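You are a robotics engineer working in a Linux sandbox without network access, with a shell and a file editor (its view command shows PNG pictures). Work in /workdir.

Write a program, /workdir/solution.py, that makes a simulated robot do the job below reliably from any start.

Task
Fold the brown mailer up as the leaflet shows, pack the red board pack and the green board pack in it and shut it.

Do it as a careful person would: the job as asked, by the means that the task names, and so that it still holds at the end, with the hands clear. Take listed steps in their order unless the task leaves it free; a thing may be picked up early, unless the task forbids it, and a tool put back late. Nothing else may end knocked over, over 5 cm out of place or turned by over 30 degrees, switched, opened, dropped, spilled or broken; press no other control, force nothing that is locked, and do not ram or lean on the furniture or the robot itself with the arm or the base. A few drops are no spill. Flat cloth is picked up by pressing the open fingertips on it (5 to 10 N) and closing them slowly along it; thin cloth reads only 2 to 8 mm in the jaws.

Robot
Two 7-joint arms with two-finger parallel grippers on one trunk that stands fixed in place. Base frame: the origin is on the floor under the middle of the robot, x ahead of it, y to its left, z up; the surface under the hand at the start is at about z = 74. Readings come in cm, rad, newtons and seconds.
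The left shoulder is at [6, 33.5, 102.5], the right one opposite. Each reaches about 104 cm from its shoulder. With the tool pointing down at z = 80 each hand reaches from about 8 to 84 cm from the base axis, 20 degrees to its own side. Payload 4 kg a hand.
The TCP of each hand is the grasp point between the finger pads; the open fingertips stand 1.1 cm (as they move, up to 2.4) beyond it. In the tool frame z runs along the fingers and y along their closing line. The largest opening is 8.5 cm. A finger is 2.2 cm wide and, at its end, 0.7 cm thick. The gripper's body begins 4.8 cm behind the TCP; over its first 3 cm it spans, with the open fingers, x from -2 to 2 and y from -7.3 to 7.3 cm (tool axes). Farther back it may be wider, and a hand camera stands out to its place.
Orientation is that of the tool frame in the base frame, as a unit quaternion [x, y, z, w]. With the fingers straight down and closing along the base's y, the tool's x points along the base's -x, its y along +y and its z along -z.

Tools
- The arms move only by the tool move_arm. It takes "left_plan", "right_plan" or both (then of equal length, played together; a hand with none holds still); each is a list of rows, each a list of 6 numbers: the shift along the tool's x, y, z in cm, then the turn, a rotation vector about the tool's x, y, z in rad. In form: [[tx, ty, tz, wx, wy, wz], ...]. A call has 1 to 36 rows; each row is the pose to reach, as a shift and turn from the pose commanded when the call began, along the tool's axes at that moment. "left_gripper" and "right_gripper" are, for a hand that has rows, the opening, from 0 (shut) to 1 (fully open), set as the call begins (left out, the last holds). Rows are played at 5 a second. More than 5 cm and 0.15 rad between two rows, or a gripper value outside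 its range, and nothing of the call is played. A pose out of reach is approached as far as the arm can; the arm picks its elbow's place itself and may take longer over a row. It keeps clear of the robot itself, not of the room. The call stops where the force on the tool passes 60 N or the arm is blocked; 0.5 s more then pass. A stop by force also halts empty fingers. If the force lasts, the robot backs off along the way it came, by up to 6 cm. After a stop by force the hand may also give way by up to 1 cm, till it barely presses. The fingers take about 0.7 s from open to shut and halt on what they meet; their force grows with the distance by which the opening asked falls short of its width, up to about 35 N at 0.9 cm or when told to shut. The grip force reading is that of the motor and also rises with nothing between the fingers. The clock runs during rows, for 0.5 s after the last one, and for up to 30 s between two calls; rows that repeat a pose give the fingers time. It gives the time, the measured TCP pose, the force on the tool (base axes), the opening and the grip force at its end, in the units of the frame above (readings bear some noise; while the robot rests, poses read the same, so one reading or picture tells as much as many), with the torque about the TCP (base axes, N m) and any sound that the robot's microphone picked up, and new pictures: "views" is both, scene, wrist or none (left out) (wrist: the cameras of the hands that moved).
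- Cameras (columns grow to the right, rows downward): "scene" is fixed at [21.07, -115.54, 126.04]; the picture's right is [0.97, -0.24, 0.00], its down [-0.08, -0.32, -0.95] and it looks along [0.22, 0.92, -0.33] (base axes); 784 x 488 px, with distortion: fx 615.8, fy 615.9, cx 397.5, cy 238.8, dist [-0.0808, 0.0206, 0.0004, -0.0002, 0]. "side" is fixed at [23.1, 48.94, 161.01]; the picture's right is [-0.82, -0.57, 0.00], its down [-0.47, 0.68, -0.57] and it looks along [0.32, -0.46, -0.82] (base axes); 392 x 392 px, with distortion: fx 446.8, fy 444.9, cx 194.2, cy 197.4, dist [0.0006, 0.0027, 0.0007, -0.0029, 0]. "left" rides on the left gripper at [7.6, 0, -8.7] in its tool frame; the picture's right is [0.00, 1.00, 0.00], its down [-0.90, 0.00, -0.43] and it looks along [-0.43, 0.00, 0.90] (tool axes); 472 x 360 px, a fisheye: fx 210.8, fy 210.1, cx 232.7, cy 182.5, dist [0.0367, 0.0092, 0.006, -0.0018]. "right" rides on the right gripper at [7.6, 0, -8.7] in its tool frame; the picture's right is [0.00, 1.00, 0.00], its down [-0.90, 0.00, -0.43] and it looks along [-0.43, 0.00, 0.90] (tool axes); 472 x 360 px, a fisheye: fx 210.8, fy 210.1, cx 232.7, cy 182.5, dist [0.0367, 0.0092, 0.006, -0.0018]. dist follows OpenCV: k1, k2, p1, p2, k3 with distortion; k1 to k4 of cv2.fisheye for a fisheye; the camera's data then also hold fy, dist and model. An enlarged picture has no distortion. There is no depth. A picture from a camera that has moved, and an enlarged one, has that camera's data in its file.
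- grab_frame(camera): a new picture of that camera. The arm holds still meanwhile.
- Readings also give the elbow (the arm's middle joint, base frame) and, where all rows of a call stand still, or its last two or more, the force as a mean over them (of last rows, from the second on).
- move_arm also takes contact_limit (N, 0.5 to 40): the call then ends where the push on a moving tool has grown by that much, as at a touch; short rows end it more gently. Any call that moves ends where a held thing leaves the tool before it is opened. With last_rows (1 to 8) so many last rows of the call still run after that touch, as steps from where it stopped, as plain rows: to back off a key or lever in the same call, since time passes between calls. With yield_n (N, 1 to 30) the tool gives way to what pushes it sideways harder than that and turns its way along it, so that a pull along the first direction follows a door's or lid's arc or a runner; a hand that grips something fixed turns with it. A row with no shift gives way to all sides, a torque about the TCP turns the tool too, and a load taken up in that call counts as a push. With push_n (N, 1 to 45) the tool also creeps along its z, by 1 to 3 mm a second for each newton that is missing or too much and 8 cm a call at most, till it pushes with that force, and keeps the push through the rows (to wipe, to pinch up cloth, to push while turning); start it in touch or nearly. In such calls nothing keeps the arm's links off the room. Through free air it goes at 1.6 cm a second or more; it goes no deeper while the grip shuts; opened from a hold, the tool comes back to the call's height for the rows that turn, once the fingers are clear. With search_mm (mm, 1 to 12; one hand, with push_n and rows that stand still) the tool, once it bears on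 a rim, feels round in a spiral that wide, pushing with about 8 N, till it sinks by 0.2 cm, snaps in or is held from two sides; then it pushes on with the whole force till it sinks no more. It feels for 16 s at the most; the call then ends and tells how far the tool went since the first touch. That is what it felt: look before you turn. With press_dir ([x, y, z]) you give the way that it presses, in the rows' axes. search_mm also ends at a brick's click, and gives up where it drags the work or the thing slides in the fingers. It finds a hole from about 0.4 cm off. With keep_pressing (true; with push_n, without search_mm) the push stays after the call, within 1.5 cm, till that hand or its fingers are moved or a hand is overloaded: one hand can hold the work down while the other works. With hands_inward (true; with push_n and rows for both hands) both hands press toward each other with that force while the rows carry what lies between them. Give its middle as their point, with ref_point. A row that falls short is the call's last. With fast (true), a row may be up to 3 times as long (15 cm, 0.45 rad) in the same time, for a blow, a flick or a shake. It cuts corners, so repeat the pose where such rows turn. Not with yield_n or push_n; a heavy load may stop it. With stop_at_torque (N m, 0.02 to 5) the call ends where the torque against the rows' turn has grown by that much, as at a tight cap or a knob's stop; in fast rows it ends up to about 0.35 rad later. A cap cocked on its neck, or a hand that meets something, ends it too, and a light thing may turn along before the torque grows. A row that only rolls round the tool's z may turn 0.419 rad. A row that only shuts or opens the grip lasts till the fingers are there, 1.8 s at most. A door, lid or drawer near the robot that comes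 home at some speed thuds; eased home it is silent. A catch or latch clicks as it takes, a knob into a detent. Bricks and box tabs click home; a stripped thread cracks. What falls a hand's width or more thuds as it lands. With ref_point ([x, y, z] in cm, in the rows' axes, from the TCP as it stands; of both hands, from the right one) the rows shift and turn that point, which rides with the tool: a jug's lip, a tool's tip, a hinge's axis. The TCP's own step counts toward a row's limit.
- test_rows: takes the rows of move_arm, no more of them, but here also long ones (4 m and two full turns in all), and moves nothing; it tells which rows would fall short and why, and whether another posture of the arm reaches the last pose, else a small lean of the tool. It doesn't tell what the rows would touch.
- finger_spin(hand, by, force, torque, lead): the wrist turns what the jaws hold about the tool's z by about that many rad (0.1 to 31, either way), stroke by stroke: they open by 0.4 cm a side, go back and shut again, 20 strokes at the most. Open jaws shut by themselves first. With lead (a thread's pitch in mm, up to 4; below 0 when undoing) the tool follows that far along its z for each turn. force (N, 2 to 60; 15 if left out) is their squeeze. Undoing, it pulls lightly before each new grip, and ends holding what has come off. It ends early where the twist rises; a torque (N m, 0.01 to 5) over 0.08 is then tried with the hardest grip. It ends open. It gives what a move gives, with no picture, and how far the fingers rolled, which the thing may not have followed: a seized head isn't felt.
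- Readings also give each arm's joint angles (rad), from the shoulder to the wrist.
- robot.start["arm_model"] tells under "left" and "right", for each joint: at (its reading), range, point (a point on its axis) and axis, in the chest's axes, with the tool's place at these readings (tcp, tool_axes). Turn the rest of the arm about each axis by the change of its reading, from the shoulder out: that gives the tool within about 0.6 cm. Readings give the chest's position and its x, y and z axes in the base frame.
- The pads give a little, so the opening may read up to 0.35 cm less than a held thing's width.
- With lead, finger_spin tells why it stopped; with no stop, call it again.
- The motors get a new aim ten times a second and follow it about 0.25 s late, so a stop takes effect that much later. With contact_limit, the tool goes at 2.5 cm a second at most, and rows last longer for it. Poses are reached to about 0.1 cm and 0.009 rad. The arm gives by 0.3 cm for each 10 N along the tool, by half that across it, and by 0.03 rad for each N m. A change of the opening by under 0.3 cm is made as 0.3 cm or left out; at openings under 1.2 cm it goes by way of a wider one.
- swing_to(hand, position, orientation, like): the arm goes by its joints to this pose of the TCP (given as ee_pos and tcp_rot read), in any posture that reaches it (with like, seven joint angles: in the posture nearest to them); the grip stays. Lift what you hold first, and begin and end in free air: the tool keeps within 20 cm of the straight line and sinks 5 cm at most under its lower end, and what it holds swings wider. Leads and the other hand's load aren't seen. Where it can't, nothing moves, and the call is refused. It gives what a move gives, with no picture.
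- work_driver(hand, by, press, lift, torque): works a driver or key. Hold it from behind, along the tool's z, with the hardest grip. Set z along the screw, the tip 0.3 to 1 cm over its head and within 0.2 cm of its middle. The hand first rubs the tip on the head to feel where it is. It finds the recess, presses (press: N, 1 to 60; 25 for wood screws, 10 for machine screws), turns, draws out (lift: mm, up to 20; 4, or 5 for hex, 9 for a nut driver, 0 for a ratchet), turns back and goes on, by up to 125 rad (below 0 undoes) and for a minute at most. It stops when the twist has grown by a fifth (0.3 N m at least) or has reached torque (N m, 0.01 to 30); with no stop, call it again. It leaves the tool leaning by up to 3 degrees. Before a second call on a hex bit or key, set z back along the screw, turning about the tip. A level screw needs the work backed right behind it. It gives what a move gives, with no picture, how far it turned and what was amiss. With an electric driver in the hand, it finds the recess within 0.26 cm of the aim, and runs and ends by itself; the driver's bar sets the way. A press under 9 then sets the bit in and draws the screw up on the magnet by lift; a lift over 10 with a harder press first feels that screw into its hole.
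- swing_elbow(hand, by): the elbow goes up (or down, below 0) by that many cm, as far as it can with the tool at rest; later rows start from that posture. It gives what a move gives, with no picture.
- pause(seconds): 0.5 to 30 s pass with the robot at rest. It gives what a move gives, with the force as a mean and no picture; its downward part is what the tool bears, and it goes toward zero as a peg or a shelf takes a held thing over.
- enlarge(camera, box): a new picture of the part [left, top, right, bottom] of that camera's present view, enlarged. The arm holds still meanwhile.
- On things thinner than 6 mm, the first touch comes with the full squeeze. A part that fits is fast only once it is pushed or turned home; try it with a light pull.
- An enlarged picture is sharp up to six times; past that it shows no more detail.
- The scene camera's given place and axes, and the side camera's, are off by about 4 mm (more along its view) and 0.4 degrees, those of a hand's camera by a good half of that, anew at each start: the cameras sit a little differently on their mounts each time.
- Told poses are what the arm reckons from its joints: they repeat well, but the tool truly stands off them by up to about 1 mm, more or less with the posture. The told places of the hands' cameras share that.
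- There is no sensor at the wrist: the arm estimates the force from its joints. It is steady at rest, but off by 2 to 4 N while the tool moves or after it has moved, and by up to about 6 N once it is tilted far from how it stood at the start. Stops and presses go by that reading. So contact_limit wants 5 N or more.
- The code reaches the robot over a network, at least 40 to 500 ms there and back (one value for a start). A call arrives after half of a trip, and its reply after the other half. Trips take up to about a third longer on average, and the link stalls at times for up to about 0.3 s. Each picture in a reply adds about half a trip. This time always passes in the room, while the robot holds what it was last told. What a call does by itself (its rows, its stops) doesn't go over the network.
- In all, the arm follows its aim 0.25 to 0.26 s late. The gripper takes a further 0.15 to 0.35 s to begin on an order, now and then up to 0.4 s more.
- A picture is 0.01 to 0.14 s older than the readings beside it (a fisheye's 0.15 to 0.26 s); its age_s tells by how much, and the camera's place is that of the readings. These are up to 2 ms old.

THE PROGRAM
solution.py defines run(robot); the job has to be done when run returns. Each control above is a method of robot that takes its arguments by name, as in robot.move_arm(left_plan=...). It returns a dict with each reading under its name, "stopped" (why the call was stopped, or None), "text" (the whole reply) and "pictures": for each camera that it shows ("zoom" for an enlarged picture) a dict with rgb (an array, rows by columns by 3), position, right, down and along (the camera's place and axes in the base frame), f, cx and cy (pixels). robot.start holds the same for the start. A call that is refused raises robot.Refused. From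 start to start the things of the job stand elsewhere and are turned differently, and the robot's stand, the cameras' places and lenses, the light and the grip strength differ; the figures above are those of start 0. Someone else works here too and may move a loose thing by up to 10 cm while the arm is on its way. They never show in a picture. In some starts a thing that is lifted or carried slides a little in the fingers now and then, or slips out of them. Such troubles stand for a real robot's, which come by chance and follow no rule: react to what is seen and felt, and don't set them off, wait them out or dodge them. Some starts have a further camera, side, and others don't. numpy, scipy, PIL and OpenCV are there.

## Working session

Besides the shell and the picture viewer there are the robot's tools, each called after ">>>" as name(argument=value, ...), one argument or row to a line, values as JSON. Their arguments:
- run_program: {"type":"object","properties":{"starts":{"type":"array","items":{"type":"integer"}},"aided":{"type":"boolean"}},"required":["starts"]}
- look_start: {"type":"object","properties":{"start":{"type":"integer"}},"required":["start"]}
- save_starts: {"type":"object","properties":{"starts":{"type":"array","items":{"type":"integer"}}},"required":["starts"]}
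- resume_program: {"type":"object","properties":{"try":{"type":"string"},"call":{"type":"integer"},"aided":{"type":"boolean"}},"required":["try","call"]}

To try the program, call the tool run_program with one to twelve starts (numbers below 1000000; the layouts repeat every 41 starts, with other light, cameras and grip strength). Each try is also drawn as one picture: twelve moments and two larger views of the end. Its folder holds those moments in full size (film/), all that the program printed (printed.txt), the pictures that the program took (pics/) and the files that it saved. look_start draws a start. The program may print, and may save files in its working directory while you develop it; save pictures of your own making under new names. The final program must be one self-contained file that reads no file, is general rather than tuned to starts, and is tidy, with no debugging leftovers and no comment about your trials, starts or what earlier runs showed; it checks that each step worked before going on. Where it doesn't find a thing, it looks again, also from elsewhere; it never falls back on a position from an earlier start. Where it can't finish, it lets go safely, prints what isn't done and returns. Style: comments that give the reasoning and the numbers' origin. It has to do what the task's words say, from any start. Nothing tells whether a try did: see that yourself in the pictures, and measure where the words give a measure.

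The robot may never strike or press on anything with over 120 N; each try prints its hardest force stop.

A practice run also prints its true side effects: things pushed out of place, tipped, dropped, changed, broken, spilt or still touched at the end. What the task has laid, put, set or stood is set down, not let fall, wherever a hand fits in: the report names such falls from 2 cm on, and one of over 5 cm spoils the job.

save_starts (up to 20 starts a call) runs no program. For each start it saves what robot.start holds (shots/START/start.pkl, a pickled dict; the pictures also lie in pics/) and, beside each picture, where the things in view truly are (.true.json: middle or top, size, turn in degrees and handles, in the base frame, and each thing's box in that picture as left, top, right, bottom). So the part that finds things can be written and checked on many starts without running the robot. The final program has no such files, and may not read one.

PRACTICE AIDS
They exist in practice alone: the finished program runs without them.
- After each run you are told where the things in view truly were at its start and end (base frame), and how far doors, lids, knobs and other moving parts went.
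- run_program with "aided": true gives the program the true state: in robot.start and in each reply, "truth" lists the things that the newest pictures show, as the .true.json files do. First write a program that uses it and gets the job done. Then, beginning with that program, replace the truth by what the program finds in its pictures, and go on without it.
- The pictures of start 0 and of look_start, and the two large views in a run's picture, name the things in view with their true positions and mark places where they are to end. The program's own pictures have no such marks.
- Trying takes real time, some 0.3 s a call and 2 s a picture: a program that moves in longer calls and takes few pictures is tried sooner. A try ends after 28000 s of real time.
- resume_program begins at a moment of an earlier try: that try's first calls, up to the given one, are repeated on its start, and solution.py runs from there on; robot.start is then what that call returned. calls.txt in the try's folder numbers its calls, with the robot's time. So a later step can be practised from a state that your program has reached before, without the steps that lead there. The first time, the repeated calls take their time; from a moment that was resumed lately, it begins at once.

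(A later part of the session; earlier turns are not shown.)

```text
truly, parts that move: brown mailer left inner wall turns from 90 (shut) to 0 (open) degrees: 0 at the start, -22.9 to 103.1 on the way, 89.4 at the end; brown mailer left wall top turns from 90 (shut) to 0 (open) degrees: 0 at the start, 0 to 130.3 on the way, 90.4 at the end; brown mailer left outer wall turns from 90 (shut) to 0 (open) degrees: -0 at the start, -0 to 90.5 on the way, 89.4 at the end; brown mailer left back ear turns from 90 (shut) to 0 (open) degrees: 0 at the start, -19.6 to 154.1 on the way, 89.5 at the end; brown mailer left front ear turns from 90 (shut) to 0 (open) degrees: -0 at the start, -26.1 to 154.6 on the way, 89.5 at the end; brown mailer left lid wing turns from 90 (shut) to 0 (open) degrees: 0 at the start, -0.4 to 150.7 on the way, 87.9 at the end; brown mailer tuck flap turns from 90 (shut) to 0 (open) degrees: -0 at the start, -13.2 to 104.6 on the way, 88.6 at the end; brown mailer right lid wing turns from 90 (shut) to 0 (open) degrees: 0 at the start, 0 to 152.6 on the way, 88 at the end
The mailer is folded, holds both packs and is shut.

start 23: the program ran to its end; ended at 785 s after 369 calls; force stops 0; side effects: none; picture: runs/064_start23/film.png
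truly, at the start (base frame, cm): brown mailer middle [61.7, -1.0, 74.1], turned -65.0 degrees; red board pack middle [48.7, 26.8, 75.0], turned 15.0 degrees; brown mailer inside top [62.1, -0.8, 74.2], turned -65.0 degrees; green board pack middle [76.0, -24.0, 75.0], turned 27.0 degrees; brown mailer left inner wall middle [54.7, 13.7, 74.1], turned to 0.0 degrees (shut 90.0, open 0.0); brown mailer left wall top middle [55.8, 11.4, 74.1], turned to 0.0 degrees (shut 90.0, open 0.0); brown mailer left outer wall middle [56.9, 9.1, 74.1], turned to -0.0 degrees (shut 90.0, open 0.0); brown mailer left front ear middle [50.0, 5.6, 74.1], turned to -0.0 degrees (shut 90.0, open 0.0); brown mailer left back ear middle [64.0, 12.3, 74.1], turned to 0.0 degrees (shut 90.0, open 0.0); brown mailer left lid wing middle [72.0, 14.7, 74.1], turned to 0.0 degrees (shut 90.0, open 0.0); brown mailer front wall middle [54.6, -4.4, 74.1], turned to 0.0 degrees (shut 90.0, open 0.0); brown mailer back wall middle [68.9, 2.4, 74.1], turned to -0.0 degrees (shut 90.0, open 0.0)
truly, at the end (base frame, cm): brown mailer middle [54.1, 0.9, 74.1], turned 90.0 degrees; red board pack middle [54.3, 4.5, 75.2], turned 91.0 degrees; brown mailer inside top [53.7, 0.9, 74.2], turned 90.0 degrees; green board pack middle [54.4, -2.4, 75.2], turned 90.0 degrees; brown mailer right wall top middle [54.2, 9.5, 78.8], turned to 90.4 degrees (shut 90.0, open 0.0); brown mailer left wall top middle [54.1, -7.7, 78.8], turned to 90.5 degrees (shut 90.0, open 0.0); brown mailer right back ear middle [51.0, 9.5, 76.2], turned to 89.5 degrees (shut 90.0, open 0.0); brown mailer right outer wall middle [54.2, 9.8, 76.5], turned to 89.5 degrees (shut 90.0, open 0.0); brown mailer right lid wing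 middle [54.3, 9.0, 76.9], turned to 87.5 degrees (shut 90.0, open 0.0); brown mailer right inner wall middle [54.2, 9.3, 76.5], turned to 89.8 degrees (shut 90.0, open 0.0); brown mailer right front ear middle [57.4, 9.5, 76.3], turned to 89.5 degrees (shut 90.0, open 0.0); brown mailer left outer wall middle [54.1, -8.0, 76.5], turned to 89.4 degrees (shut 90.0, open 0.0); brown mailer left back ear middle [51.0, -7.7, 76.2], turned to 89.5 degrees (shut 90.0, open 0.0); brown mailer left lid wing middle [54.3, -7.2, 76.9], turned to 88.1 degrees (shut 90.0, open 0.0); brown mailer left inner wall middle [54.1, -7.5, 76.5], turned to 89.1 degrees (shut 90.0, open 0.0); brown mailer left front ear middle [57.3, -7.7, 76.3], turned to 89.5 degrees (shut 90.0, open 0.0)
truly, parts that move: brown mailer left inner wall turns from 90 (shut) to 0 (open) degrees: 0 at the start, -26.4 to 106 on the way, 89.1 at the end; brown mailer left wall top turns from 90 (shut) to 0 (open) degrees: 0 at the start, 0 to 131.8 on the way, 90.5 at the end; brown mailer left outer wall turns from 90 (shut) to 0 (open) degrees: -0 at the start, -0 to 90.5 on the way, 89.4 at the end; brown mailer left front ear turns from 90 (shut) to 0 (open) degrees: -0 at the start, -27.7 to 156.6 on the way, 89.5 at the end; brown mailer left back ear turns from 90 (shut) to 0 (open) degrees: 0 at the start, -24.7 to 151.6 on the way, 89.5 at the end; brown mailer left lid wing turns from 90 (shut) to 0 (open) degrees: 0 at the start, -0.1 to 151.5 on the way, 88.1 at the end; brown mailer front wall turns from 90 (shut) to 0 (open) degrees: 0 at the start, 0 to 149.8 on the way, 89.4 at the end; brown mailer back wall turns from 90 (shut) to 0 (open) degrees: -0 at the start, -0.3 to 150.9 on the way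, 90.3 at the end
The mailer is folded, holds both packs and is shut.

start 24: the program ran to its end; ended at 841 s after 350 calls; force stops 0; side effects: none; picture: runs/064_start24/film.png
truly, at the start (base frame, cm): brown mailer middle [50.2, 8.9, 74.1], turned -110.0 degrees; red board pack middle [50.5, 37.8, 75.0], turned -97.0 degrees; brown mailer inside top [50.6, 8.8, 74.2], turned -110.0 degrees; green board pack middle [58.4, -19.8, 75.0], turned 45.0 degrees; brown mailer right back ear middle [53.7, -4.1, 74.1], turned to 0.0 degrees (shut 90.0, open 0.0); brown mailer right inner wall middle [44.6, -6.4, 74.1], turned to 0.0 degrees (shut 90.0, open 0.0); brown mailer right lid wing middle [61.9, -5.7, 74.1], turned to 0.0 degrees (shut 90.0, open 0.0); brown mailer right wall top middle [45.5, -4.0, 74.1], turned to 0.0 degrees (shut 90.0, open 0.0); brown mailer right outer wall middle [46.4, -1.6, 74.1], turned to 0.0 degrees (shut 90.0, open 0.0); brown mailer back wall middle [57.7, 6.2, 74.1], turned to -0.0 degrees (shut 90.0, open 0.0); brown mailer lid middle [65.0, 3.5, 74.1], turned to -0.0 degrees (shut 90.0, open 0.0); brown mailer right front ear middle [39.1, 1.3, 74.1], turned to -0.0 degrees (shut 90.0, open 0.0); brown mailer tuck flap middle [72.1, 0.9, 74.1], turned to -0.0 degrees (shut 90.0, open 0.0); brown mailer front wall middle [42.8, 11.7, 74.1], turned to 0.0 degrees (shut 90.0, open 0.0); brown mailer left inner wall middle [55.8, 24.3, 74.1], turned to 0.0 degrees (shut 90.0, open 0.0); brown mailer left lid wing middle [68.6, 12.6, 74.1], turned to 0.0 degrees (shut 90.0, open 0.0)
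truly, at the end (base frame, cm): brown mailer middle [51.3, -1.4, 74.1], turned 92.0 degrees; red board pack middle [51.3, 2.3, 75.2], turned -88.0 degrees; brown mailer inside top [50.9, -1.4, 74.2], turned 92.0 degrees; green board pack middle [51.7, -4.6, 75.2], turned 92.0 degrees; brown mailer left wall top middle [51.5, -10.0, 78.8], turned to 89.7 degrees (shut 90.0, open 0.0); brown mailer left outer wall middle [51.5, -10.3, 76.5], turned to 89.4 degrees (shut 90.0, open 0.0); brown mailer left lid wing middle [51.6, -9.4, 76.9], turned to 88.3 degrees (shut 90.0, open 0.0); brown mailer left back ear middle [48.3, -10.1, 76.2], turned to 89.5 degrees (shut 90.0, open 0.0); brown mailer left inner wall middle [51.5, -9.8, 76.5], turned to 89.7 degrees (shut 90.0, open 0.0); brown mailer right wall top middle [51.0, 7.2, 78.8], turned to 90.4 degrees (shut 90.0, open 0.0); brown mailer left front ear middle [54.7, -9.9, 76.3], turned to 89.5 degrees (shut 90.0, open 0.0); brown mailer right outer wall middle [51.0, 7.4, 76.5], turned to 89.5 degrees (shut 90.0, open 0.0); brown mailer right lid wing middle [51.2, 6.7, 76.9], turned to 87.5 degrees (shut 90.0, open 0.0); brown mailer right inner wall middle [51.0, 7.0, 76.5], turned to 89.8 degrees (shut 90.0, open 0.0); brown mailer right back ear middle [47.9, 7.1, 76.2], turned to 89.5 degrees (shut 90.0, open 0.0); brown mailer right front ear middle [54.2, 7.3, 76.3], turned to 89.5 degrees (shut 90.0, open 0.0)
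truly, parts that move: brown mailer right back ear turns from 90 (shut) to 0 (open) degrees: 0 at the start, -22.9 to 155 on the way, 89.5 at the end; brown mailer right inner wall turns from 90 (shut) to 0 (open) degrees: 0 at the start, -27.5 to 105.6 on the way, 89.8 at the end; brown mailer right lid wing turns from 90 (shut) to 0 (open) degrees: 0 at the start, -1.2 to 149.2 on the way, 87.5 at the end; brown mailer right wall top turns from 90 (shut) to 0 (open) degrees: 0 at the start, 0 to 132.8 on the way, 90.4 at the end; brown mailer right outer wall turns from 90 (shut) to 0 (open) degrees: 0 at the start, 0 to 90.5 on the way, 89.5 at the end; brown mailer back wall turns from 90 (shut) to 0 (open) degrees: -0 at the start, -0 to 150.3 on the way, 90.4 at the end; brown mailer lid turns from 90 (shut) to 0 (open) degrees: -0 at the start, -15.3 to 91.3 on the way, 91.3 at the end; brown mailer right front ear turns from 90 (shut) to 0 (open) degrees: -0 at the start, -27.7 to 154.6 on the way, 89.5 at the end
The mailer is folded, holds both packs and is shut.

start 25: the program ran to its end; ended at 782 s after 370 calls; force stops 0; side effects: none; picture: runs/064_start25/film.png
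truly, at the start (base frame, cm): brown mailer middle [39.3, 7.5, 74.1], turned -108.0 degrees; red board pack middle [67.1, 29.8, 75.0], turned -128.0 degrees; brown mailer inside top [39.7, 7.4, 74.2], turned -108.0 degrees; green board pack middle [52.8, -15.2, 75.0], turned -145.0 degrees; brown mailer right back ear middle [43.3, -5.4, 74.1], turned to 0.0 degrees (shut 90.0, open 0.0); brown mailer right lid wing middle [51.5, -6.8, 74.1], turned to 0.0 degrees (shut 90.0, open 0.0); brown mailer right inner wall middle [34.2, -8.0, 74.1], turned to 0.0 degrees (shut 90.0, open 0.0); brown mailer right wall top middle [35.0, -5.5, 74.1], turned to 0.0 degrees (shut 90.0, open 0.0); brown mailer right outer wall middle [35.8, -3.1, 74.1], turned to 0.0 degrees (shut 90.0, open 0.0); brown mailer left inner wall middle [44.5, 23.0, 74.1], turned to 0.0 degrees (shut 90.0, open 0.0); brown mailer back wall middle [46.9, 5.0, 74.1], turned to -0.0 degrees (shut 90.0, open 0.0); brown mailer lid middle [54.3, 2.5, 74.1], turned to -0.0 degrees (shut 90.0, open 0.0); brown mailer left wall top middle [43.7, 20.6, 74.1], turned to 0.0 degrees (shut 90.0, open 0.0); brown mailer right front ear middle [28.5, -0.5, 74.1], turned to -0.0 degrees (shut 90.0, open 0.0); brown mailer tuck flap middle [61.4, 0.1, 74.1], turned to -0.0 degrees (shut 90.0, open 0.0); brown mailer left outer wall middle [42.9, 18.1, 74.1], turned to -0.0 degrees (shut 90.0, open 0.0)
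truly, at the end (base frame, cm): brown mailer middle [50.7, -0.9, 74.1], turned 88.0 degrees; red board pack middle [51.1, 2.8, 75.2], turned -92.0 degrees; brown mailer inside top [50.3, -0.9, 74.2], turned 88.0 degrees; green board pack middle [50.8, -4.2, 75.2], turned -92.0 degrees; brown mailer left wall top middle [50.4, -9.6, 78.8], turned to 90.4 degrees (shut 90.0, open 0.0); brown mailer right wall top middle [51.0, 7.7, 78.8], turned to 91.2 degrees (shut 90.0, open 0.0); brown mailer left outer wall middle [50.4, -9.8, 76.5], turned to 89.4 degrees (shut 90.0, open 0.0); brown mailer left lid wing middle [50.5, -9.0, 76.9], turned to 88.2 degrees (shut 90.0, open 0.0); brown mailer left inner wall middle [50.4, -9.3, 76.5], turned to 89.1 degrees (shut 90.0, open 0.0); brown mailer left front ear middle [53.6, -9.7, 76.3], turned to 89.5 degrees (shut 90.0, open 0.0); brown mailer left back ear middle [47.2, -9.4, 76.2], turned to 89.5 degrees (shut 90.0, open 0.0); brown mailer right outer wall middle [51.0, 7.9, 76.5], turned to 89.5 degrees (shut 90.0, open 0.0); brown mailer right lid wing middle [51.1, 7.1, 76.9], turned to 87.8 degrees (shut 90.0, open 0.0); brown mailer right inner wall middle [51.0, 7.4, 76.5], turned to 89.1 degrees (shut 90.0, open 0.0); brown mailer right back ear middle [47.8, 7.8, 76.2], turned to 89.5 degrees (shut 90.0, open 0.0); brown mailer right front ear middle [54.2, 7.6, 76.3], turned to 89.5 degrees (shut 90.0, open 0.0)
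truly, parts that move: brown mailer right back ear turns from 90 (shut) to 0 (open) degrees: 0 at the start, -22.7 to 152.1 on the way, 89.5 at the end; brown mailer right lid wing turns from 90 (shut) to 0 (open) degrees: 0 at the start, 0 to 154.8 on the way, 87.8 at the end; brown mailer right inner wall turns from 90 (shut) to 0 (open) degrees: 0 at the start, -24.7 to 103.7 on the way, 89.1 at the end; brown mailer right wall top turns from 90 (shut) to 0 (open) degrees: 0 at the start, 0 to 130.5 on the way, 91.2 at the end; brown mailer right outer wall turns from 90 (shut) to 0 (open) degrees: 0 at the start, 0 to 90.5 on the way, 89.5 at the end; brown mailer left inner wall turns from 90 (shut) to 0 (open) degrees: 0 at the start, -24.1 to 105.2 on the way, 89.1 at the end; brown mailer back wall turns from 90 (shut) to 0 (open) degrees: -0 at the start, -0.4 to 150.2 on the way, 90.4 at the end; brown mailer lid turns from 90 (shut) to 0 (open) degrees: -0 at the start, -15 to 91.2 on the way, 91.1 at the end
The mailer is folded, holds both packs and is shut.

start 26: the program ran to its end; ended at 745 s after 337 calls; force stops 0; side effects: none; picture: runs/064_start26/film.png
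truly, at the start (base frame, cm): brown mailer middle [47.7, 14.1, 74.1], turned 174.0 degrees; red board pack middle [62.3, 26.6, 75.0], turned -103.0 degrees; brown mailer inside top [47.6, 13.7, 74.2], turned 174.0 degrees; green board pack middle [55.0, -24.9, 75.0], turned 74.0 degrees; brown mailer front wall middle [48.5, 22.0, 74.1], turned to 0.0 degrees (shut 90.0, open 0.0); brown mailer right front ear middle [37.6, 23.0, 74.1], turned to -0.0 degrees (shut 90.0, open 0.0); brown mailer tuck flap middle [45.1, -9.1, 74.1], turned to -0.0 degrees (shut 90.0, open 0.0); brown mailer left front ear middle [59.5, 20.7, 74.1], turned to -0.0 degrees (shut 90.0, open 0.0); brown mailer right outer wall middle [36.5, 15.3, 74.1], turned to -0.0 degrees (shut 90.0, open 0.0); brown mailer lid middle [46.0, -1.6, 74.1], turned to -0.0 degrees (shut 90.0, open 0.0); brown mailer right wall top middle [34.0, 15.6, 74.1], turned to 0.0 degrees (shut 90.0, open 0.0); brown mailer right lid wing middle [36.3, -0.8, 74.1], turned to 0.0 degrees (shut 90.0, open 0.0); brown mailer right inner wall middle [31.4, 15.9, 74.1], turned to 0.0 degrees (shut 90.0, open 0.0); brown mailer left lid wing middle [55.6, -2.9, 74.1], turned to 0.0 degrees (shut 90.0, open 0.0); brown mailer left outer wall middle [58.8, 12.9, 74.1], turned to -0.0 degrees (shut 90.0, open 0.0); brown mailer left wall top middle [61.4, 12.6, 74.1], turned to 0.0 degrees (shut 90.0, open 0.0)
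truly, at the end (base frame, cm): brown mailer middle [50.8, -1.3, 74.1], turned 89.0 degrees; red board pack middle [51.0, 2.6, 75.2], turned -90.0 degrees; brown mailer inside top [50.4, -1.3, 74.2], turned 89.0 degrees; green board pack middle [51.0, -4.5, 75.2], turned 89.0 degrees; brown mailer left wall top middle [50.7, -9.9, 78.8], turned to 91.0 degrees (shut 90.0, open 0.0); brown mailer left outer wall middle [50.7, -10.1, 76.5], turned to 89.4 degrees (shut 90.0, open 0.0); brown mailer left lid wing middle [50.8, -9.3, 76.9], turned to 88.0 degrees (shut 90.0, open 0.0); brown mailer right wall top middle [50.9, 7.4, 78.8], turned to 90.9 degrees (shut 90.0, open 0.0); brown mailer left inner wall middle [50.7, -9.6, 76.5], turned to 88.8 degrees (shut 90.0, open 0.0); brown mailer left back ear middle [47.5, -9.8, 76.2], turned to 89.5 degrees (shut 90.0, open 0.0); brown mailer left front ear middle [53.9, -9.9, 76.3], turned to 89.5 degrees (shut 90.0, open 0.0); brown mailer right outer wall middle [50.9, 7.6, 76.5], turned to 89.5 degrees (shut 90.0, open 0.0); brown mailer right lid wing middle [51.1, 6.8, 76.9], turned to 87.5 degrees (shut 90.0, open 0.0); brown mailer right inner wall middle [50.9, 7.1, 76.5], turned to 89.4 degrees (shut 90.0, open 0.0); brown mailer right back ear middle [47.8, 7.4, 76.2], turned to 89.5 degrees (shut 90.0, open 0.0); brown mailer right front ear middle [54.1, 7.3, 76.3], turned to 89.5 degrees (shut 90.0, open 0.0)
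truly, parts that move: brown mailer front wall turns from 90 (shut) to 0 (open) degrees: 0 at the start, 0 to 149.7 on the way, 89.5 at the end; brown mailer right front ear turns from 90 (shut) to 0 (open) degrees: -0 at the start, -27.7 to 158.9 on the way, 89.5 at the end; brown mailer tuck flap turns from 90 (shut) to 0 (open) degrees: -0 at the start, -6.3 to 107 on the way, 88.2 at the end; brown mailer left front ear turns from 90 (shut) to 0 (open) degrees: -0 at the start, -27.7 to 156.1 on the way, 89.5 at the end; brown mailer right outer wall turns from 90 (shut) to 0 (open) degrees: -0 at the start, -0.2 to 90.5 on the way, 89.5 at the end; brown mailer lid turns from 90 (shut) to 0 (open) degrees: -0 at the start, -15.1 to 91.3 on the way, 91.3 at the end; brown mailer right wall top turns from 90 (shut) to 0 (open) degrees: 0 at the start, 0 to 133.7 on the way, 90.9 at the end; brown mailer right lid wing turns from 90 (shut) to 0 (open) degrees: 0 at the start, 0 to 152.2 on the way, 87.5 at the end
The mailer is folded, holds both packs and is shut.

start 27: the program ran to its end; ended at 807 s after 347 calls; force stops 0; side effects: none; picture: runs/064_start27/film.png
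truly, at the start (base frame, cm): brown mailer middle [52.4, -9.9, 74.1], turned 38.0 degrees; red board pack middle [59.2, 25.0, 75.0], turned -94.0 degrees; brown mailer inside top [52.2, -9.6, 74.2], turned 38.0 degrees; green board pack middle [49.2, -36.0, 75.0], turned 112.0 degrees; brown mailer left front ear middle [48.6, -22.8, 74.1], turned to -0.0 degrees (shut 90.0, open 0.0); brown mailer right lid wing middle [50.1, 8.7, 74.1], turned to 0.0 degrees (shut 90.0, open 0.0); brown mailer left wall top middle [41.6, -18.4, 74.1], turned to 0.0 degrees (shut 90.0, open 0.0); brown mailer left outer wall middle [43.6, -16.8, 74.1], turned to -0.0 degrees (shut 90.0, open 0.0); brown mailer left inner wall middle [39.6, -20.0, 74.1], turned to 0.0 degrees (shut 90.0, open 0.0); brown mailer right back ear middle [56.3, 3.0, 74.1], turned to 0.0 degrees (shut 90.0, open 0.0); brown mailer front wall middle [57.3, -16.1, 74.1], turned to 0.0 degrees (shut 90.0, open 0.0); brown mailer lid middle [42.7, 2.5, 74.1], turned to -0.0 degrees (shut 90.0, open 0.0); brown mailer tuck flap middle [38.0, 8.4, 74.1], turned to 0.0 degrees (shut 90.0, open 0.0); brown mailer left back ear middle [38.9, -10.6, 74.1], turned to 0.0 degrees (shut 90.0, open 0.0); brown mailer back wall middle [47.5, -3.7, 74.1], turned to -0.0 degrees (shut 90.0, open 0.0); brown mailer right wall top middle [63.3, -1.4, 74.1], turned to 0.0 degrees (shut 90.0, open 0.0)
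truly, at the end (base frame, cm): brown mailer middle [50.7, 0.9, 74.1], turned 90.0 degrees; red board pack middle [50.9, 4.5, 75.2], turned -90.0 degrees; brown mailer inside top [50.3, 0.9, 74.2], turned 90.0 degrees; green board pack middle [50.7, -2.4, 75.2], turned 90.0 degrees; brown mailer right wall top middle [50.7, 9.5, 78.8], turned to 91.2 degrees (shut 90.0, open 0.0); brown mailer left wall top middle [50.6, -7.8, 78.8], turned to 90.6 degrees (shut 90.0, open 0.0); brown mailer right outer wall middle [50.7, 9.7, 76.5], turned to 89.5 degrees (shut 90.0, open 0.0); brown mailer right lid wing middle [50.8, 8.9, 76.9], turned to 87.4 degrees (shut 90.0, open 0.0); brown mailer right inner wall middle [50.7, 9.2, 76.5], turned to 89.1 degrees (shut 90.0, open 0.0); brown mailer right back ear middle [47.5, 9.5, 76.2], turned to 89.5 degrees (shut 90.0, open 0.0); brown mailer right front ear middle [53.9, 9.5, 76.3], turned to 89.5 degrees (shut 90.0, open 0.0); brown mailer left outer wall middle [50.6, -8.0, 76.5], turned to 89.4 degrees (shut 90.0, open 0.0); brown mailer left lid wing middle [50.8, -7.2, 76.9], turned to 87.9 degrees (shut 90.0, open 0.0); brown mailer left inner wall middle [50.6, -7.5, 76.5], turned to 89.2 degrees (shut 90.0, open 0.0); brown mailer left back ear middle [47.5, -7.7, 76.2], turned to 89.5 degrees (shut 90.0, open 0.0); brown mailer left front ear middle [53.9, -7.8, 76.3], turned to 89.5 degrees (shut 90.0, open 0.0)
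truly, parts that move: brown mailer left front ear turns from 90 (shut) to 0 (open) degrees: -0 at the start, -27.7 to 155.6 on the way, 89.5 at the end; brown mailer right lid wing turns from 90 (shut) to 0 (open) degrees: 0 at the start, -0.4 to 151.1 on the way, 87.4 at the end; brown mailer left wall top turns from 90 (shut) to 0 (open) degrees: 0 at the start, 0 to 128.3 on the way, 90.6 at the end; brown mailer left outer wall turns from 90 (shut) to 0 (open) degrees: -0 at the start, -0 to 90.5 on the way, 89.4 at the end; brown mailer left inner wall turns from 90 (shut) to 0 (open) degrees: 0 at the start, -23.6 to 105.6 on the way, 89.2 at the end; brown mailer right back ear turns from 90 (shut) to 0 (open) degrees: 0 at the start, -19.3 to 156.2 on the way, 89.5 at the end; brown mailer front wall turns from 90 (shut) to 0 (open) degrees: 0 at the start, 0 to 149.7 on the way, 89.4 at the end; brown mailer lid turns from 90 (shut) to 0 (open) degrees: -0 at the start, -15.7 to 91.1 on the way, 91.1 at the end
The mailer is folded, holds both packs and is shut.

start 28: the program ran to its end; ended at 671 s after 326 calls; force stops 0; side effects: none; picture: runs/064_start28/film.png
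truly, at the start (base frame, cm): brown mailer middle [59.3, -6.8, 74.1], turned 125.0 degrees; red board pack middle [76.5, 24.9, 75.0], turned 78.0 degrees; brown mailer inside top [58.9, -7.0, 74.2], turned 125.0 degrees; green board pack middle [72.4, -30.4, 75.0], turned 70.0 degrees; brown mailer left lid wing middle [51.6, -23.9, 74.1], turned to 0.0 degrees (shut 90.0, open 0.0); brown mailer lid middle [46.3, -15.7, 74.1], turned to -0.0 degrees (shut 90.0, open 0.0); brown mailer left back ear middle [59.1, -20.2, 74.1], turned to 0.0 degrees (shut 90.0, open 0.0); brown mailer tuck flap middle [40.1, -20.0, 74.1], turned to -0.0 degrees (shut 90.0, open 0.0); brown mailer back wall middle [52.7, -11.3, 74.1], turned to -0.0 degrees (shut 90.0, open 0.0); brown mailer right inner wall middle [50.0, 6.7, 74.1], turned to 0.0 degrees (shut 90.0, open 0.0); brown mailer right wall top middle [51.4, 4.6, 74.1], turned to 0.0 degrees (shut 90.0, open 0.0); brown mailer right front ear middle [59.4, 6.7, 74.1], turned to -0.0 degrees (shut 90.0, open 0.0); brown mailer right lid wing middle [40.5, -7.9, 74.1], turned to 0.0 degrees (shut 90.0, open 0.0); brown mailer right outer wall middle [52.9, 2.4, 74.1], turned to 0.0 degrees (shut 90.0, open 0.0); brown mailer left outer wall middle [65.7, -16.0, 74.1], turned to -0.0 degrees (shut 90.0, open 0.0); brown mailer left wall top middle [67.1, -18.1, 74.1], turned to 0.0 degrees (shut 90.0, open 0.0)
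truly, at the end (base frame, cm): brown mailer middle [54.2, -1.1, 74.1], turned 89.0 degrees; red board pack middle [54.6, 2.5, 75.2], turned 89.0 degrees; brown mailer inside top [53.8, -1.1, 74.2], turned 89.0 degrees; green board pack middle [54.4, -4.4, 75.2], turned -91.0 degrees; brown mailer left wall top middle [54.0, -9.7, 78.8], turned to 90.2 degrees (shut 90.0, open 0.0); brown mailer left outer wall middle [54.0, -10.0, 76.5], turned to 89.4 degrees (shut 90.0, open 0.0); brown mailer right wall top middle [54.4, 7.5, 78.8], turned to 90.8 degrees (shut 90.0, open 0.0); brown mailer left back ear middle [50.9, -9.7, 76.2], turned to 89.5 degrees (shut 90.0, open 0.0); brown mailer left lid wing middle [54.2, -9.2, 76.9], turned to 87.7 degrees (shut 90.0, open 0.0); brown mailer left inner wall middle [54.0, -9.5, 76.5], turned to 89.8 degrees (shut 90.0, open 0.0); brown mailer left front ear middle [57.2, -9.8, 76.3], turned to 89.5 degrees (shut 90.0, open 0.0); brown mailer right back ear middle [51.2, 7.6, 76.2], turned to 89.5 degrees (shut 90.0, open 0.0); brown mailer right outer wall middle [54.4, 7.7, 76.5], turned to 89.5 degrees (shut 90.0, open 0.0); brown mailer right lid wing middle [54.5, 7.0, 76.9], turned to 87.3 degrees (shut 90.0, open 0.0); brown mailer right inner wall middle [54.4, 7.3, 76.5], turned to 89.6 degrees (shut 90.0, open 0.0); brown mailer right front ear middle [57.6, 7.4, 76.3], turned to 89.5 degrees (shut 90.0, open 0.0)
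truly, parts that move: brown mailer left lid wing turns from 90 (shut) to 0 (open) degrees: 0 at the start, 0 to 150.6 on the way, 87.7 at the end; brown mailer lid turns from 90 (shut) to 0 (open) degrees: -0 at the start, -16.1 to 91.2 on the way, 91.2 at the end; brown mailer left back ear turns from 90 (shut) to 0 (open) degrees: 0 at the start, -21.7 to 153 on the way, 89.5 at the end; brown mailer tuck flap turns from 90 (shut) to 0 (open) degrees: -0 at the start, -5.4 to 109.7 on the way, 88.3 at the end; brown mailer back wall turns from 90 (shut) to 0 (open) degrees: -0 at the start, -0.1 to 149.9 on the way, 90.2 at the end; brown mailer right inner wall turns from 90 (shut) to 0 (open) degrees: 0 at the start, -23.2 to 104.9 on the way, 89.6 at the end; brown mailer right wall top turns from 90 (shut) to 0 (open) degrees: 0 at the start, 0 to 130.9 on the way, 90.8 at the end; brown mailer right front ear turns from 90 (shut) to 0 (open) degrees: -0 at the start, -27 to 154.9 on the way, 89.5 at the end
The mailer is folded, holds both packs and is shut.

start 29: the program ran to its end; ended at 837 s after 384 calls; force stops 1, the hardest at 60 N; side effects: none; picture: runs/064_start29/film.png
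truly, at the start (base frame, cm): brown mailer middle [57.8, -6.5, 74.1], turned -125.0 degrees; red board pack middle [63.8, 18.1, 75.0], turned 33.0 degrees; brown mailer inside top [58.1, -6.7, 74.2], turned -125.0 degrees; green board pack middle [55.0, -39.5, 75.0], turned 168.0 degrees; brown mailer left front ear middle [57.7, 7.0, 74.1], turned to -0.0 degrees (shut 90.0, open 0.0); brown mailer front wall middle [51.3, -2.0, 74.1], turned to 0.0 degrees (shut 90.0, open 0.0); brown mailer left wall top middle [65.7, 4.9, 74.1], turned to 0.0 degrees (shut 90.0, open 0.0); brown mailer left outer wall middle [64.2, 2.8, 74.1], turned to -0.0 degrees (shut 90.0, open 0.0); brown mailer left inner wall middle [67.1, 7.0, 74.1], turned to 0.0 degrees (shut 90.0, open 0.0); brown mailer right inner wall middle [48.5, -19.9, 74.1], turned to 0.0 degrees (shut 90.0, open 0.0); brown mailer right wall top middle [50.0, -17.8, 74.1], turned to 0.0 degrees (shut 90.0, open 0.0); brown mailer left back ear middle [70.5, -1.8, 74.1], turned to 0.0 degrees (shut 90.0, open 0.0); brown mailer right outer wall middle [51.5, -15.7, 74.1], turned to -0.0 degrees (shut 90.0, open 0.0); brown mailer right back ear middle [58.0, -19.9, 74.1], turned to 0.0 degrees (shut 90.0, open 0.0); brown mailer right front ear middle [45.1, -11.1, 74.1], turned to -0.0 degrees (shut 90.0, open 0.0); brown mailer back wall middle [64.4, -11.0, 74.1], turned to -0.0 degrees (shut 90.0, open 0.0)
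truly, at the end (base frame, cm): brown mailer middle [54.9, -1.6, 74.1], turned 90.0 degrees; red board pack middle [55.1, 1.7, 75.2], turned 90.0 degrees; brown mailer inside top [54.5, -1.6, 74.2], turned 90.0 degrees; green board pack middle [55.1, -5.1, 75.2], turned 90.0 degrees; brown mailer left wall top middle [54.9, -10.2, 78.8], turned to 88.1 degrees (shut 90.0, open 0.0); brown mailer left back ear middle [51.8, -10.2, 76.2], turned to 89.5 degrees (shut 90.0, open 0.0); brown mailer left outer wall middle [54.9, -10.4, 76.5], turned to 89.4 degrees (shut 90.0, open 0.0); brown mailer left lid wing middle [55.1, -9.6, 76.9], turned to 88.5 degrees (shut 90.0, open 0.0); brown mailer left inner wall middle [54.9, -9.9, 76.5], turned to 91.2 degrees (shut 90.0, open 0.0); brown mailer right wall top middle [54.8, 7.1, 78.8], turned to 92.6 degrees (shut 90.0, open 0.0); brown mailer left front ear middle [58.1, -10.2, 76.3], turned to 89.5 degrees (shut 90.0, open 0.0); brown mailer right back ear middle [51.7, 7.0, 76.2], turned to 89.5 degrees (shut 90.0, open 0.0); brown mailer right outer wall middle [54.8, 7.3, 76.5], turned to 89.5 degrees (shut 90.0, open 0.0); brown mailer right lid wing middle [55.0, 6.5, 76.9], turned to 87.9 degrees (shut 90.0, open 0.0); brown mailer right inner wall middle [54.8, 6.8, 76.5], turned to 87.7 degrees (shut 90.0, open 0.0); brown mailer right front ear middle [58.0, 7.1, 76.3], turned to 89.5 degrees (shut 90.0, open 0.0)
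truly, parts that move: brown mailer left front ear turns from 90 (shut) to 0 (open) degrees: -0 at the start, -27.7 to 153.7 on the way, 89.5 at the end; brown mailer front wall turns from 90 (shut) to 0 (open) degrees: 0 at the start, 0 to 149.5 on the way, 89.4 at the end; brown mailer left wall top turns from 90 (shut) to 0 (open) degrees: 0 at the start, 0 to 111.7 on the way, 88.1 at the end; brown mailer left outer wall turns from 90 (shut) to 0 (open) degrees: -0 at the start, -0.2 to 90.5 on the way, 89.4 at the end; brown mailer left inner wall turns from 90 (shut) to 0 (open) degrees: 0 at the start, -4.5 to 105.7 on the way, 91.2 at the end; brown mailer right inner wall turns from 90 (shut) to 0 (open) degrees: 0 at the start, -26.1 to 89.1 on the way, 87.7 at the end; brown mailer right wall top turns from 90 (shut) to 0 (open) degrees: 0 at the start, 0 to 131.6 on the way, 92.6 at the end; brown mailer left back ear turns from 90 (shut) to 0 (open) degrees: 0 at the start, -18.1 to 153.8 on the way, 89.5 at the end
The mailer is folded, holds both packs and is shut.
```

```bash
cd /workdir && head -5 runs/064_start29/calls.txt | cut -c1-250; grep -n -i -E "stop|force|block" runs/064_start29/calls.txt | cut -c1-250; ls runs/064_start29/film; python3 - <<'E'
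from PIL import Image
im=Image.open('/workdir/runs/064_start29/film.png'); print(im.size)
E
```

```text
1 1.1 s move_arm
2 11.2 s swing_to
3 12.1 s move_arm
4 22.0 s swing_to
5 25.0 s move_arm
00_0s.png
01_36s.png
02_77s.png
03_103s.png
04_154s.png
05_198s.png
06_275s.png
07_347s.png
08_486s.png
09_603s.png
10_789s.png
11_837s.png
(1280, 1000)
```

View /workdir/runs/064_start29/film.png

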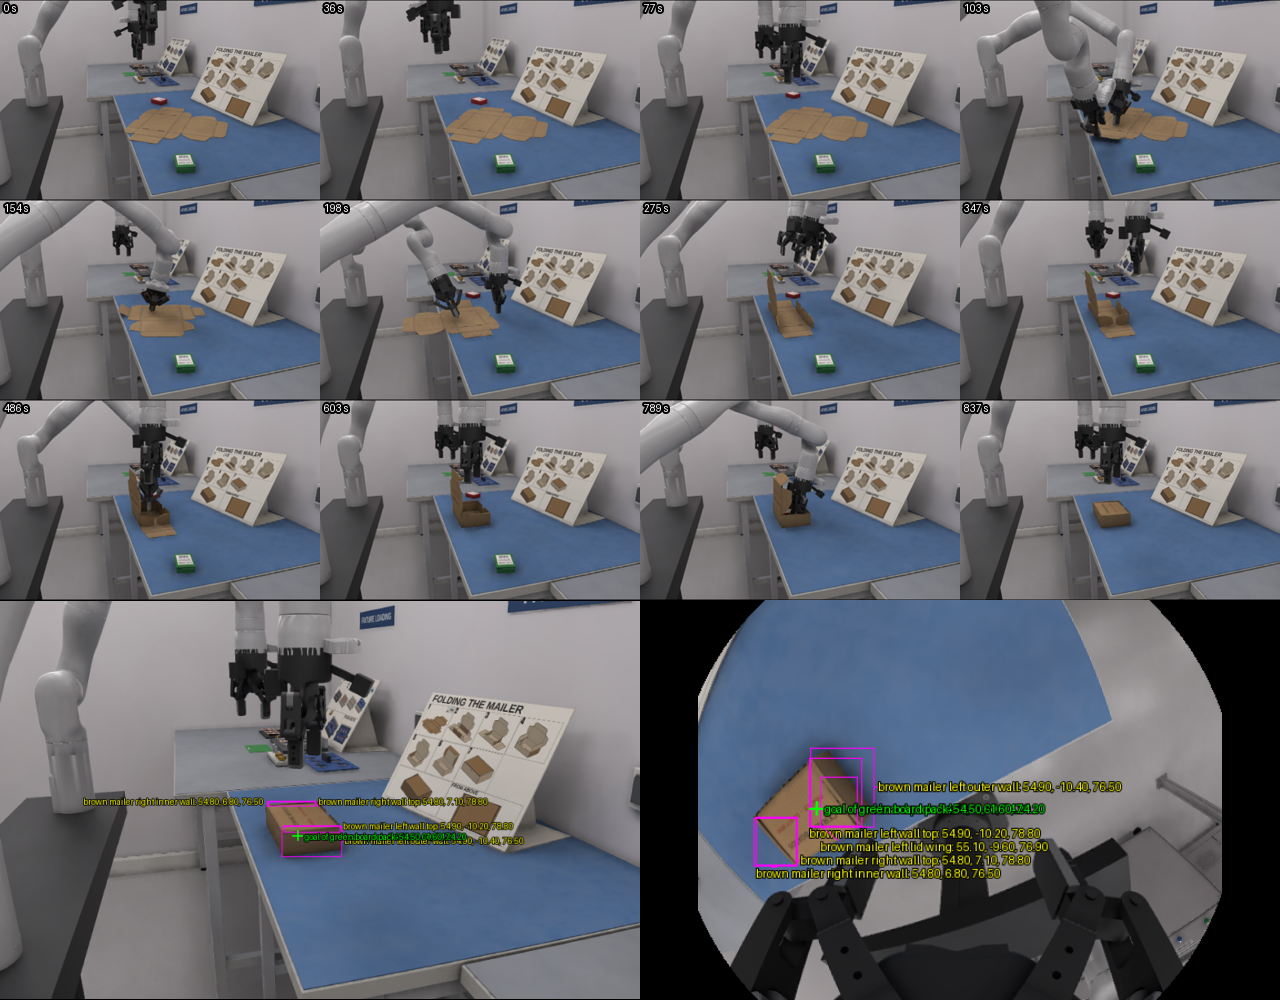

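```bash
cd /workdir && ./inj ''
```

```text
(no output)
```

>>> run_program(
  starts=[29],
  aided=true,
)

```text
start 29: the program ran to its end; ended at 765 s after 352 calls; force stops 0; side effects: none; picture: runs/065_start29/film.png
truly, at the start (base frame, cm): brown mailer middle [57.8, -6.5, 74.1], turned -125.0 degrees; red board pack middle [63.8, 18.1, 75.0], turned 33.0 degrees; brown mailer inside top [58.1, -6.7, 74.2], turned -125.0 degrees; green board pack middle [55.0, -39.5, 75.0], turned 168.0 degrees; brown mailer left front ear middle [57.7, 7.0, 74.1], turned to -0.0 degrees (shut 90.0, open 0.0); brown mailer front wall middle [51.3, -2.0, 74.1], turned to 0.0 degrees (shut 90.0, open 0.0); brown mailer left wall top middle [65.7, 4.9, 74.1], turned to 0.0 degrees (shut 90.0, open 0.0); brown mailer left outer wall middle [64.2, 2.8, 74.1], turned to -0.0 degrees (shut 90.0, open 0.0); brown mailer left inner wall middle [67.1, 7.0, 74.1], turned to 0.0 degrees (shut 90.0, open 0.0); brown mailer right inner wall middle [48.5, -19.9, 74.1], turned to 0.0 degrees (shut 90.0, open 0.0); brown mailer right wall top middle [50.0, -17.8, 74.1], turned to 0.0 degrees (shut 90.0, open 0.0); brown mailer left back ear middle [70.5, -1.8, 74.1], turned to 0.0 degrees (shut 90.0, open 0.0); brown mailer right outer wall middle [51.5, -15.7, 74.1], turned to -0.0 degrees (shut 90.0, open 0.0); brown mailer right back ear middle [58.0, -19.9, 74.1], turned to 0.0 degrees (shut 90.0, open 0.0); brown mailer right front ear middle [45.1, -11.1, 74.1], turned to -0.0 degrees (shut 90.0, open 0.0); brown mailer back wall middle [64.4, -11.0, 74.1], turned to -0.0 degrees (shut 90.0, open 0.0)
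truly, at the end (base frame, cm): brown mailer middle [54.5, -1.2, 74.1], turned 89.0 degrees; red board pack middle [54.7, 2.3, 75.2], turned 91.0 degrees; brown mailer inside top [54.1, -1.1, 74.2], turned 89.0 degrees; green board pack middle [54.7, -4.5, 75.2], turned 89.0 degrees; brown mailer left wall top middle [54.4, -9.8, 78.8], turned to 91.0 degrees (shut 90.0, open 0.0); brown mailer left outer wall middle [54.4, -10.0, 76.5], turned to 89.4 degrees (shut 90.0, open 0.0); brown mailer right wall top middle [54.6, 7.5, 78.8], turned to 91.7 degrees (shut 90.0, open 0.0); brown mailer left back ear middle [51.3, -9.7, 76.2], turned to 89.5 degrees (shut 90.0, open 0.0); brown mailer left lid wing middle [54.6, -9.2, 76.9], turned to 89.1 degrees (shut 90.0, open 0.0); brown mailer left inner wall middle [54.4, -9.5, 76.5], turned to 88.8 degrees (shut 90.0, open 0.0); brown mailer left front ear middle [57.6, -9.8, 76.3], turned to 89.5 degrees (shut 90.0, open 0.0); brown mailer right back ear middle [51.5, 7.5, 76.2], turned to 89.5 degrees (shut 90.0, open 0.0); brown mailer right outer wall middle [54.6, 7.7, 76.5], turned to 89.5 degrees (shut 90.0, open 0.0); brown mailer right lid wing middle [54.8, 6.9, 76.9], turned to 87.5 degrees (shut 90.0, open 0.0); brown mailer right inner wall middle [54.6, 7.2, 76.5], turned to 88.6 degrees (shut 90.0, open 0.0); brown mailer right front ear middle [57.8, 7.4, 76.3], turned to 89.5 degrees (shut 90.0, open 0.0)
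truly, parts that move: brown mailer left front ear turns from 90 (shut) to 0 (open) degrees: -0 at the start, -27.3 to 153.6 on the way, 89.5 at the end; brown mailer front wall turns from 90 (shut) to 0 (open) degrees: 0 at the start, 0 to 148.6 on the way, 89.4 at the end; brown mailer left wall top turns from 90 (shut) to 0 (open) degrees: 0 at the start, 0 to 130.4 on the way, 91 at the end; brown mailer left outer wall turns from 90 (shut) to 0 (open) degrees: -0 at the start, -0.2 to 90.5 on the way, 89.4 at the end; brown mailer left inner wall turns from 90 (shut) to 0 (open) degrees: 0 at the start, -22.3 to 104.4 on the way, 88.8 at the end; brown mailer right inner wall turns from 90 (shut) to 0 (open) degrees: 0 at the start, -25.2 to 104.1 on the way, 88.6 at the end; brown mailer right wall top turns from 90 (shut) to 0 (open) degrees: 0 at the start, 0 to 131.7 on the way, 91.7 at the end; brown mailer left back ear turns from 90 (shut) to 0 (open) degrees: 0 at the start, -16.3 to 153.2 on the way, 89.5 at the end
The mailer is folded, holds both packs and is shut.
```

```bash
cd /workdir && cat > seq <<'E'
#!/usr/bin/env python3
# seq RUNDIR... : the calls, one line per step (a step ends with the look's two pictures)
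import sys,re
for d in sys.argv[1:]:
    L=[l.split() for l in open(d+'/calls.txt')]
    s=''.join({'move_arm':'.','grab_frame':'G','pause':'P','swing_to':'S','test_rows':'T'}.get(l[3],'?') for l in L)
    print(d); i=0
    for m in re.finditer(r'.*?GG\.',s): print(' ',m.start()+1,L[m.start()][1],m[0])
E
chmod +x seq; ./seq runs/064_start29 runs/065_start29; grep -E "TROUBLE" runs/065_start29/log.txt; ./lg 65_29 x side | cut -c1-170
```

```text
runs/064_start29
  1 1.1 .S.S.GG.
  9 30.0 GG.
  12 36.1 .GG.
  16 45.0 ..G.G.........GG.
  33 73.0 GG.
  36 78.9 .TT...G....................S.GG.
  68 148.1 .TT...G.............GG.
  91 197.6 ...G.......P...GG.
  109 239.3 ....G.....P.....GG.
  128 284.0 ...G.............GG.
  148 326.9 ...G.......GG.
  162 359.7 ...G.............GG.
  182 409.5 ...G........P..................GG.
  216 485.7 ...G...............P..................GG.
  257 567.8 ...G..............GG.
  278 606.2 .G...................GG.
  302 658.8 .G...........................GG.
  334 735.7 .G.G..........GG.
  351 770.9 .G.G..........GG.
  368 805.0 ...G..........GG.
runs/065_start29
  1 1.1 .S.S.GG.
  9 30.0 GG.
  12 36.1 .GG.
  16 45.1 ..G.G.........GG.
  33 72.5 GG.
  36 78.4 .TT...G....................S.GG.
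  68 149.4 .TT...G.............GG.
  91 199.3 ...G.......P...GG.
  109 238.7 ....G.....P.....GG.
  128 281.8 ...G.............GG.
  148 330.5 ...G.............GG.
  168 380.5 ...G........P...................GG.
  203 455.3 ...G...............P..................GG.
  244 537.0 .G...................GG.
  268 588.7 .G............................GG.
  301 666.4 .G.G..........GG.
  318 699.4 .G.G..........GG.
  335 732.0 ...G..........GG.
168 SIDE1 L:f[2,0,-1] R:[54.7,-5.1,78.2]o0.0 
169 R:[54.7,-5.1,76.8]f[-1,2,6] 
170 R:f[-7,-2,26] 
172 L:[55.4,20.3,80.4]f[-1,0,0]o0.0 R:[54.8,-5.0,76.8] 
173 L:[55.2,19.9,81.0]o4.0 
174 L:[55.0,17.9,77.3]f[0,0,3] 
175 L:[55.0,15.5,77.3]f[4,1,0] 
176 L:[55.0,14.8,77.1]f[2,-2,2]o1.18 ro5 rt6 ri42 
177 L:[55.2,12.7,77.5]f[0,2,2] ro9 rt12 ri68 
178 L:[55.2,12.9,77.5]o0.18 rt16 ri70 
179 L:[55.2,11.2,77.5]f[-8,17,20] R:f[-4,-2,24] F89 rfe98 rt128 ri-22 
180 paus L:[55.2,11.1,77.5] R:[54.8,-5.1,76.8] [54.3,-0.8] y89 rt132 ri-25 
181 L:[55.2,10.6,79.2]f[0,2,0] R:[54.9,-5.1,76.7] F87 rfe88 ro32 rt88 ri-5 
182 L:[55.2,8.0,81.2]f[2,3,4] ro72 rt64 ri-21 
183 L:[55.2,10.2,80.0]f[1,-1,3] ro42 rt82 ri-12 
184 L:[55.1,10.2,79.9]o1.29 ro37 rt77 ri-4 
185 L:[55.3,17.5,79.9] 
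186 L:[55.3,16.0,78.2]f[3,-1,0]o4.29 
187 L:[55.1,8.6,80.6] R:[54.9,-5.0,76.7] ro86 ri4 
188 L:[55.1,6.3,79.1] ro89 rt99 ri17 
189 L:[55.1,6.5,78.4]f[2,2,3]o3.55 rbe90 ri32 
190 L:[55.2,7.0,77.4]f[0,-1,2]o2.74 R:[54.9,-5.1,76.8]f[0,1,2] [54.3,-0.9] y89 rfe90 rt102 ri50 stopped in row 5 (left hand): the held thing left the tool
191 L:[55.2,7.0,76.8] R:[55.0,-5.1,76.8]f[-5,-4,28] [54.3,-0.8] y89 ri53 
192 L:[55.3,7.1,76.9]f[1,-4,0]o2.07 ri60 
193 L:[55.2,7.4,77.0]o1.44 R:[55.0,-5.0,76.8] rt83 ri87 
194 L:[55.3,7.8,77.0]f[-1,-5,-3]o0.63 rt76 ri104 
195 L:f[1,-4,5] [54.4,-0.8] y89 
196 L:f[0,-1,0]o2.52 rt90 ri89 heard: click, click
197 L:[55.2,7.8,82.6] 
203 SIDE-1 L:[55.0,3.2,78.3]o0.0 
204 L:[55.0,3.2,76.8]f[-1,0,6] 
205 L:f[-7,4,26] R:[50.0,-26.0,96.4] 
207 R:[54.9,-22.2,80.4]o0.0 
208 R:[55.0,-21.3,77.0] 
209 R:[55.0,-21.2,76.4]f[-2,1,6] 
210 R:[55.1,-20.4,76.4]f[0,-6,3] 
212 R:[55.1,-20.1,78.0]f[2,-9,1] lt10 li11 
213 R:[55.1,-18.7,79.8]f[-1,-10,10] lt5 li48 
214 R:[55.0,-21.2,78.9]f[0,2,2] lt1 li21 
215 L:[55.1,3.2,76.8] R:[54.8,-21.6,81.0]f[2,1,-1]o4.0 
216 R:[54.7,-19.6,77.3]f[1,0,2] 
217 R:[54.8,-17.3,77.3]f[1,-1,-2] li23 
218 R:[54.9,-16.5,77.2]o1.18 lo6 lt8 li37 
219 L:[55.1,3.1,76.8] R:[55.1,-14.7,77.5]f[-1,0,1] lo10 lt13 li62 
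220 R:[55.1,-14.5,77.6]o0.18 li73 
221 L:f[-4,4,25] R:[55.2,-12.9,77.4]f[-9,-14,18] [54.5,-0.8] y89 F89 lfe100 lo8 lt119 li-11 
222 paus L:[55.1,3.2,76.7] R:[55.2,-12.8,77.4] lfe102 lt130 li-22 
223 R:[55.2,-12.4,79.4]f[1,0,-2] lfe87 lo32 lt80 li2 
224 R:[55.2,-9.7,81.2]f[2,-2,2] lfe89 lo72 lt59 li-16 
225 R:[55.2,-11.9,80.1]f[2,2,2] lfe87 lo43 lt76 li-7 
226 R:[55.2,-11.8,80.2]f[-2,0,1]o1.29 lo37 lt73 li-3 
227 R:[55.1,-19.3,80.0]f[2,0,-2] 
228 L:[55.2,3.2,76.7] R:[55.1,-17.7,78.2]o4.29 
229 R:[55.2,-10.4,80.7]f[1,-3,-1] lbe89 lfe89 lo82 li5 
230 R:[55.1,-8.1,79.1]f[1,-2,3] lo86 lt91 li26 
231 L:[55.2,3.1,76.7] R:[55.1,-8.2,78.4]f[0,2,2]o3.51 lo89 lt101 li32 
232 R:[55.2,-8.5,76.8]o2.74 li53 
233 R:[55.3,-8.9,76.8]o2.04 li61 
234 R:[55.2,-9.1,77.0]o1.48 lt83 li86 
235 R:[55.2,-9.5,77.0]f[0,3,-4]o0.63 [54.5,-0.9] y89 lt76 li104 
236 R:f[-2,2,3] lt78 
237 R:[55.2,-9.5,76.8]f[-1,2,0]o2.48 [54.6,-0.9] y89 B89 lt90 li90 heard: click, click
238 R:[55.2,-9.4,82.7] 
```

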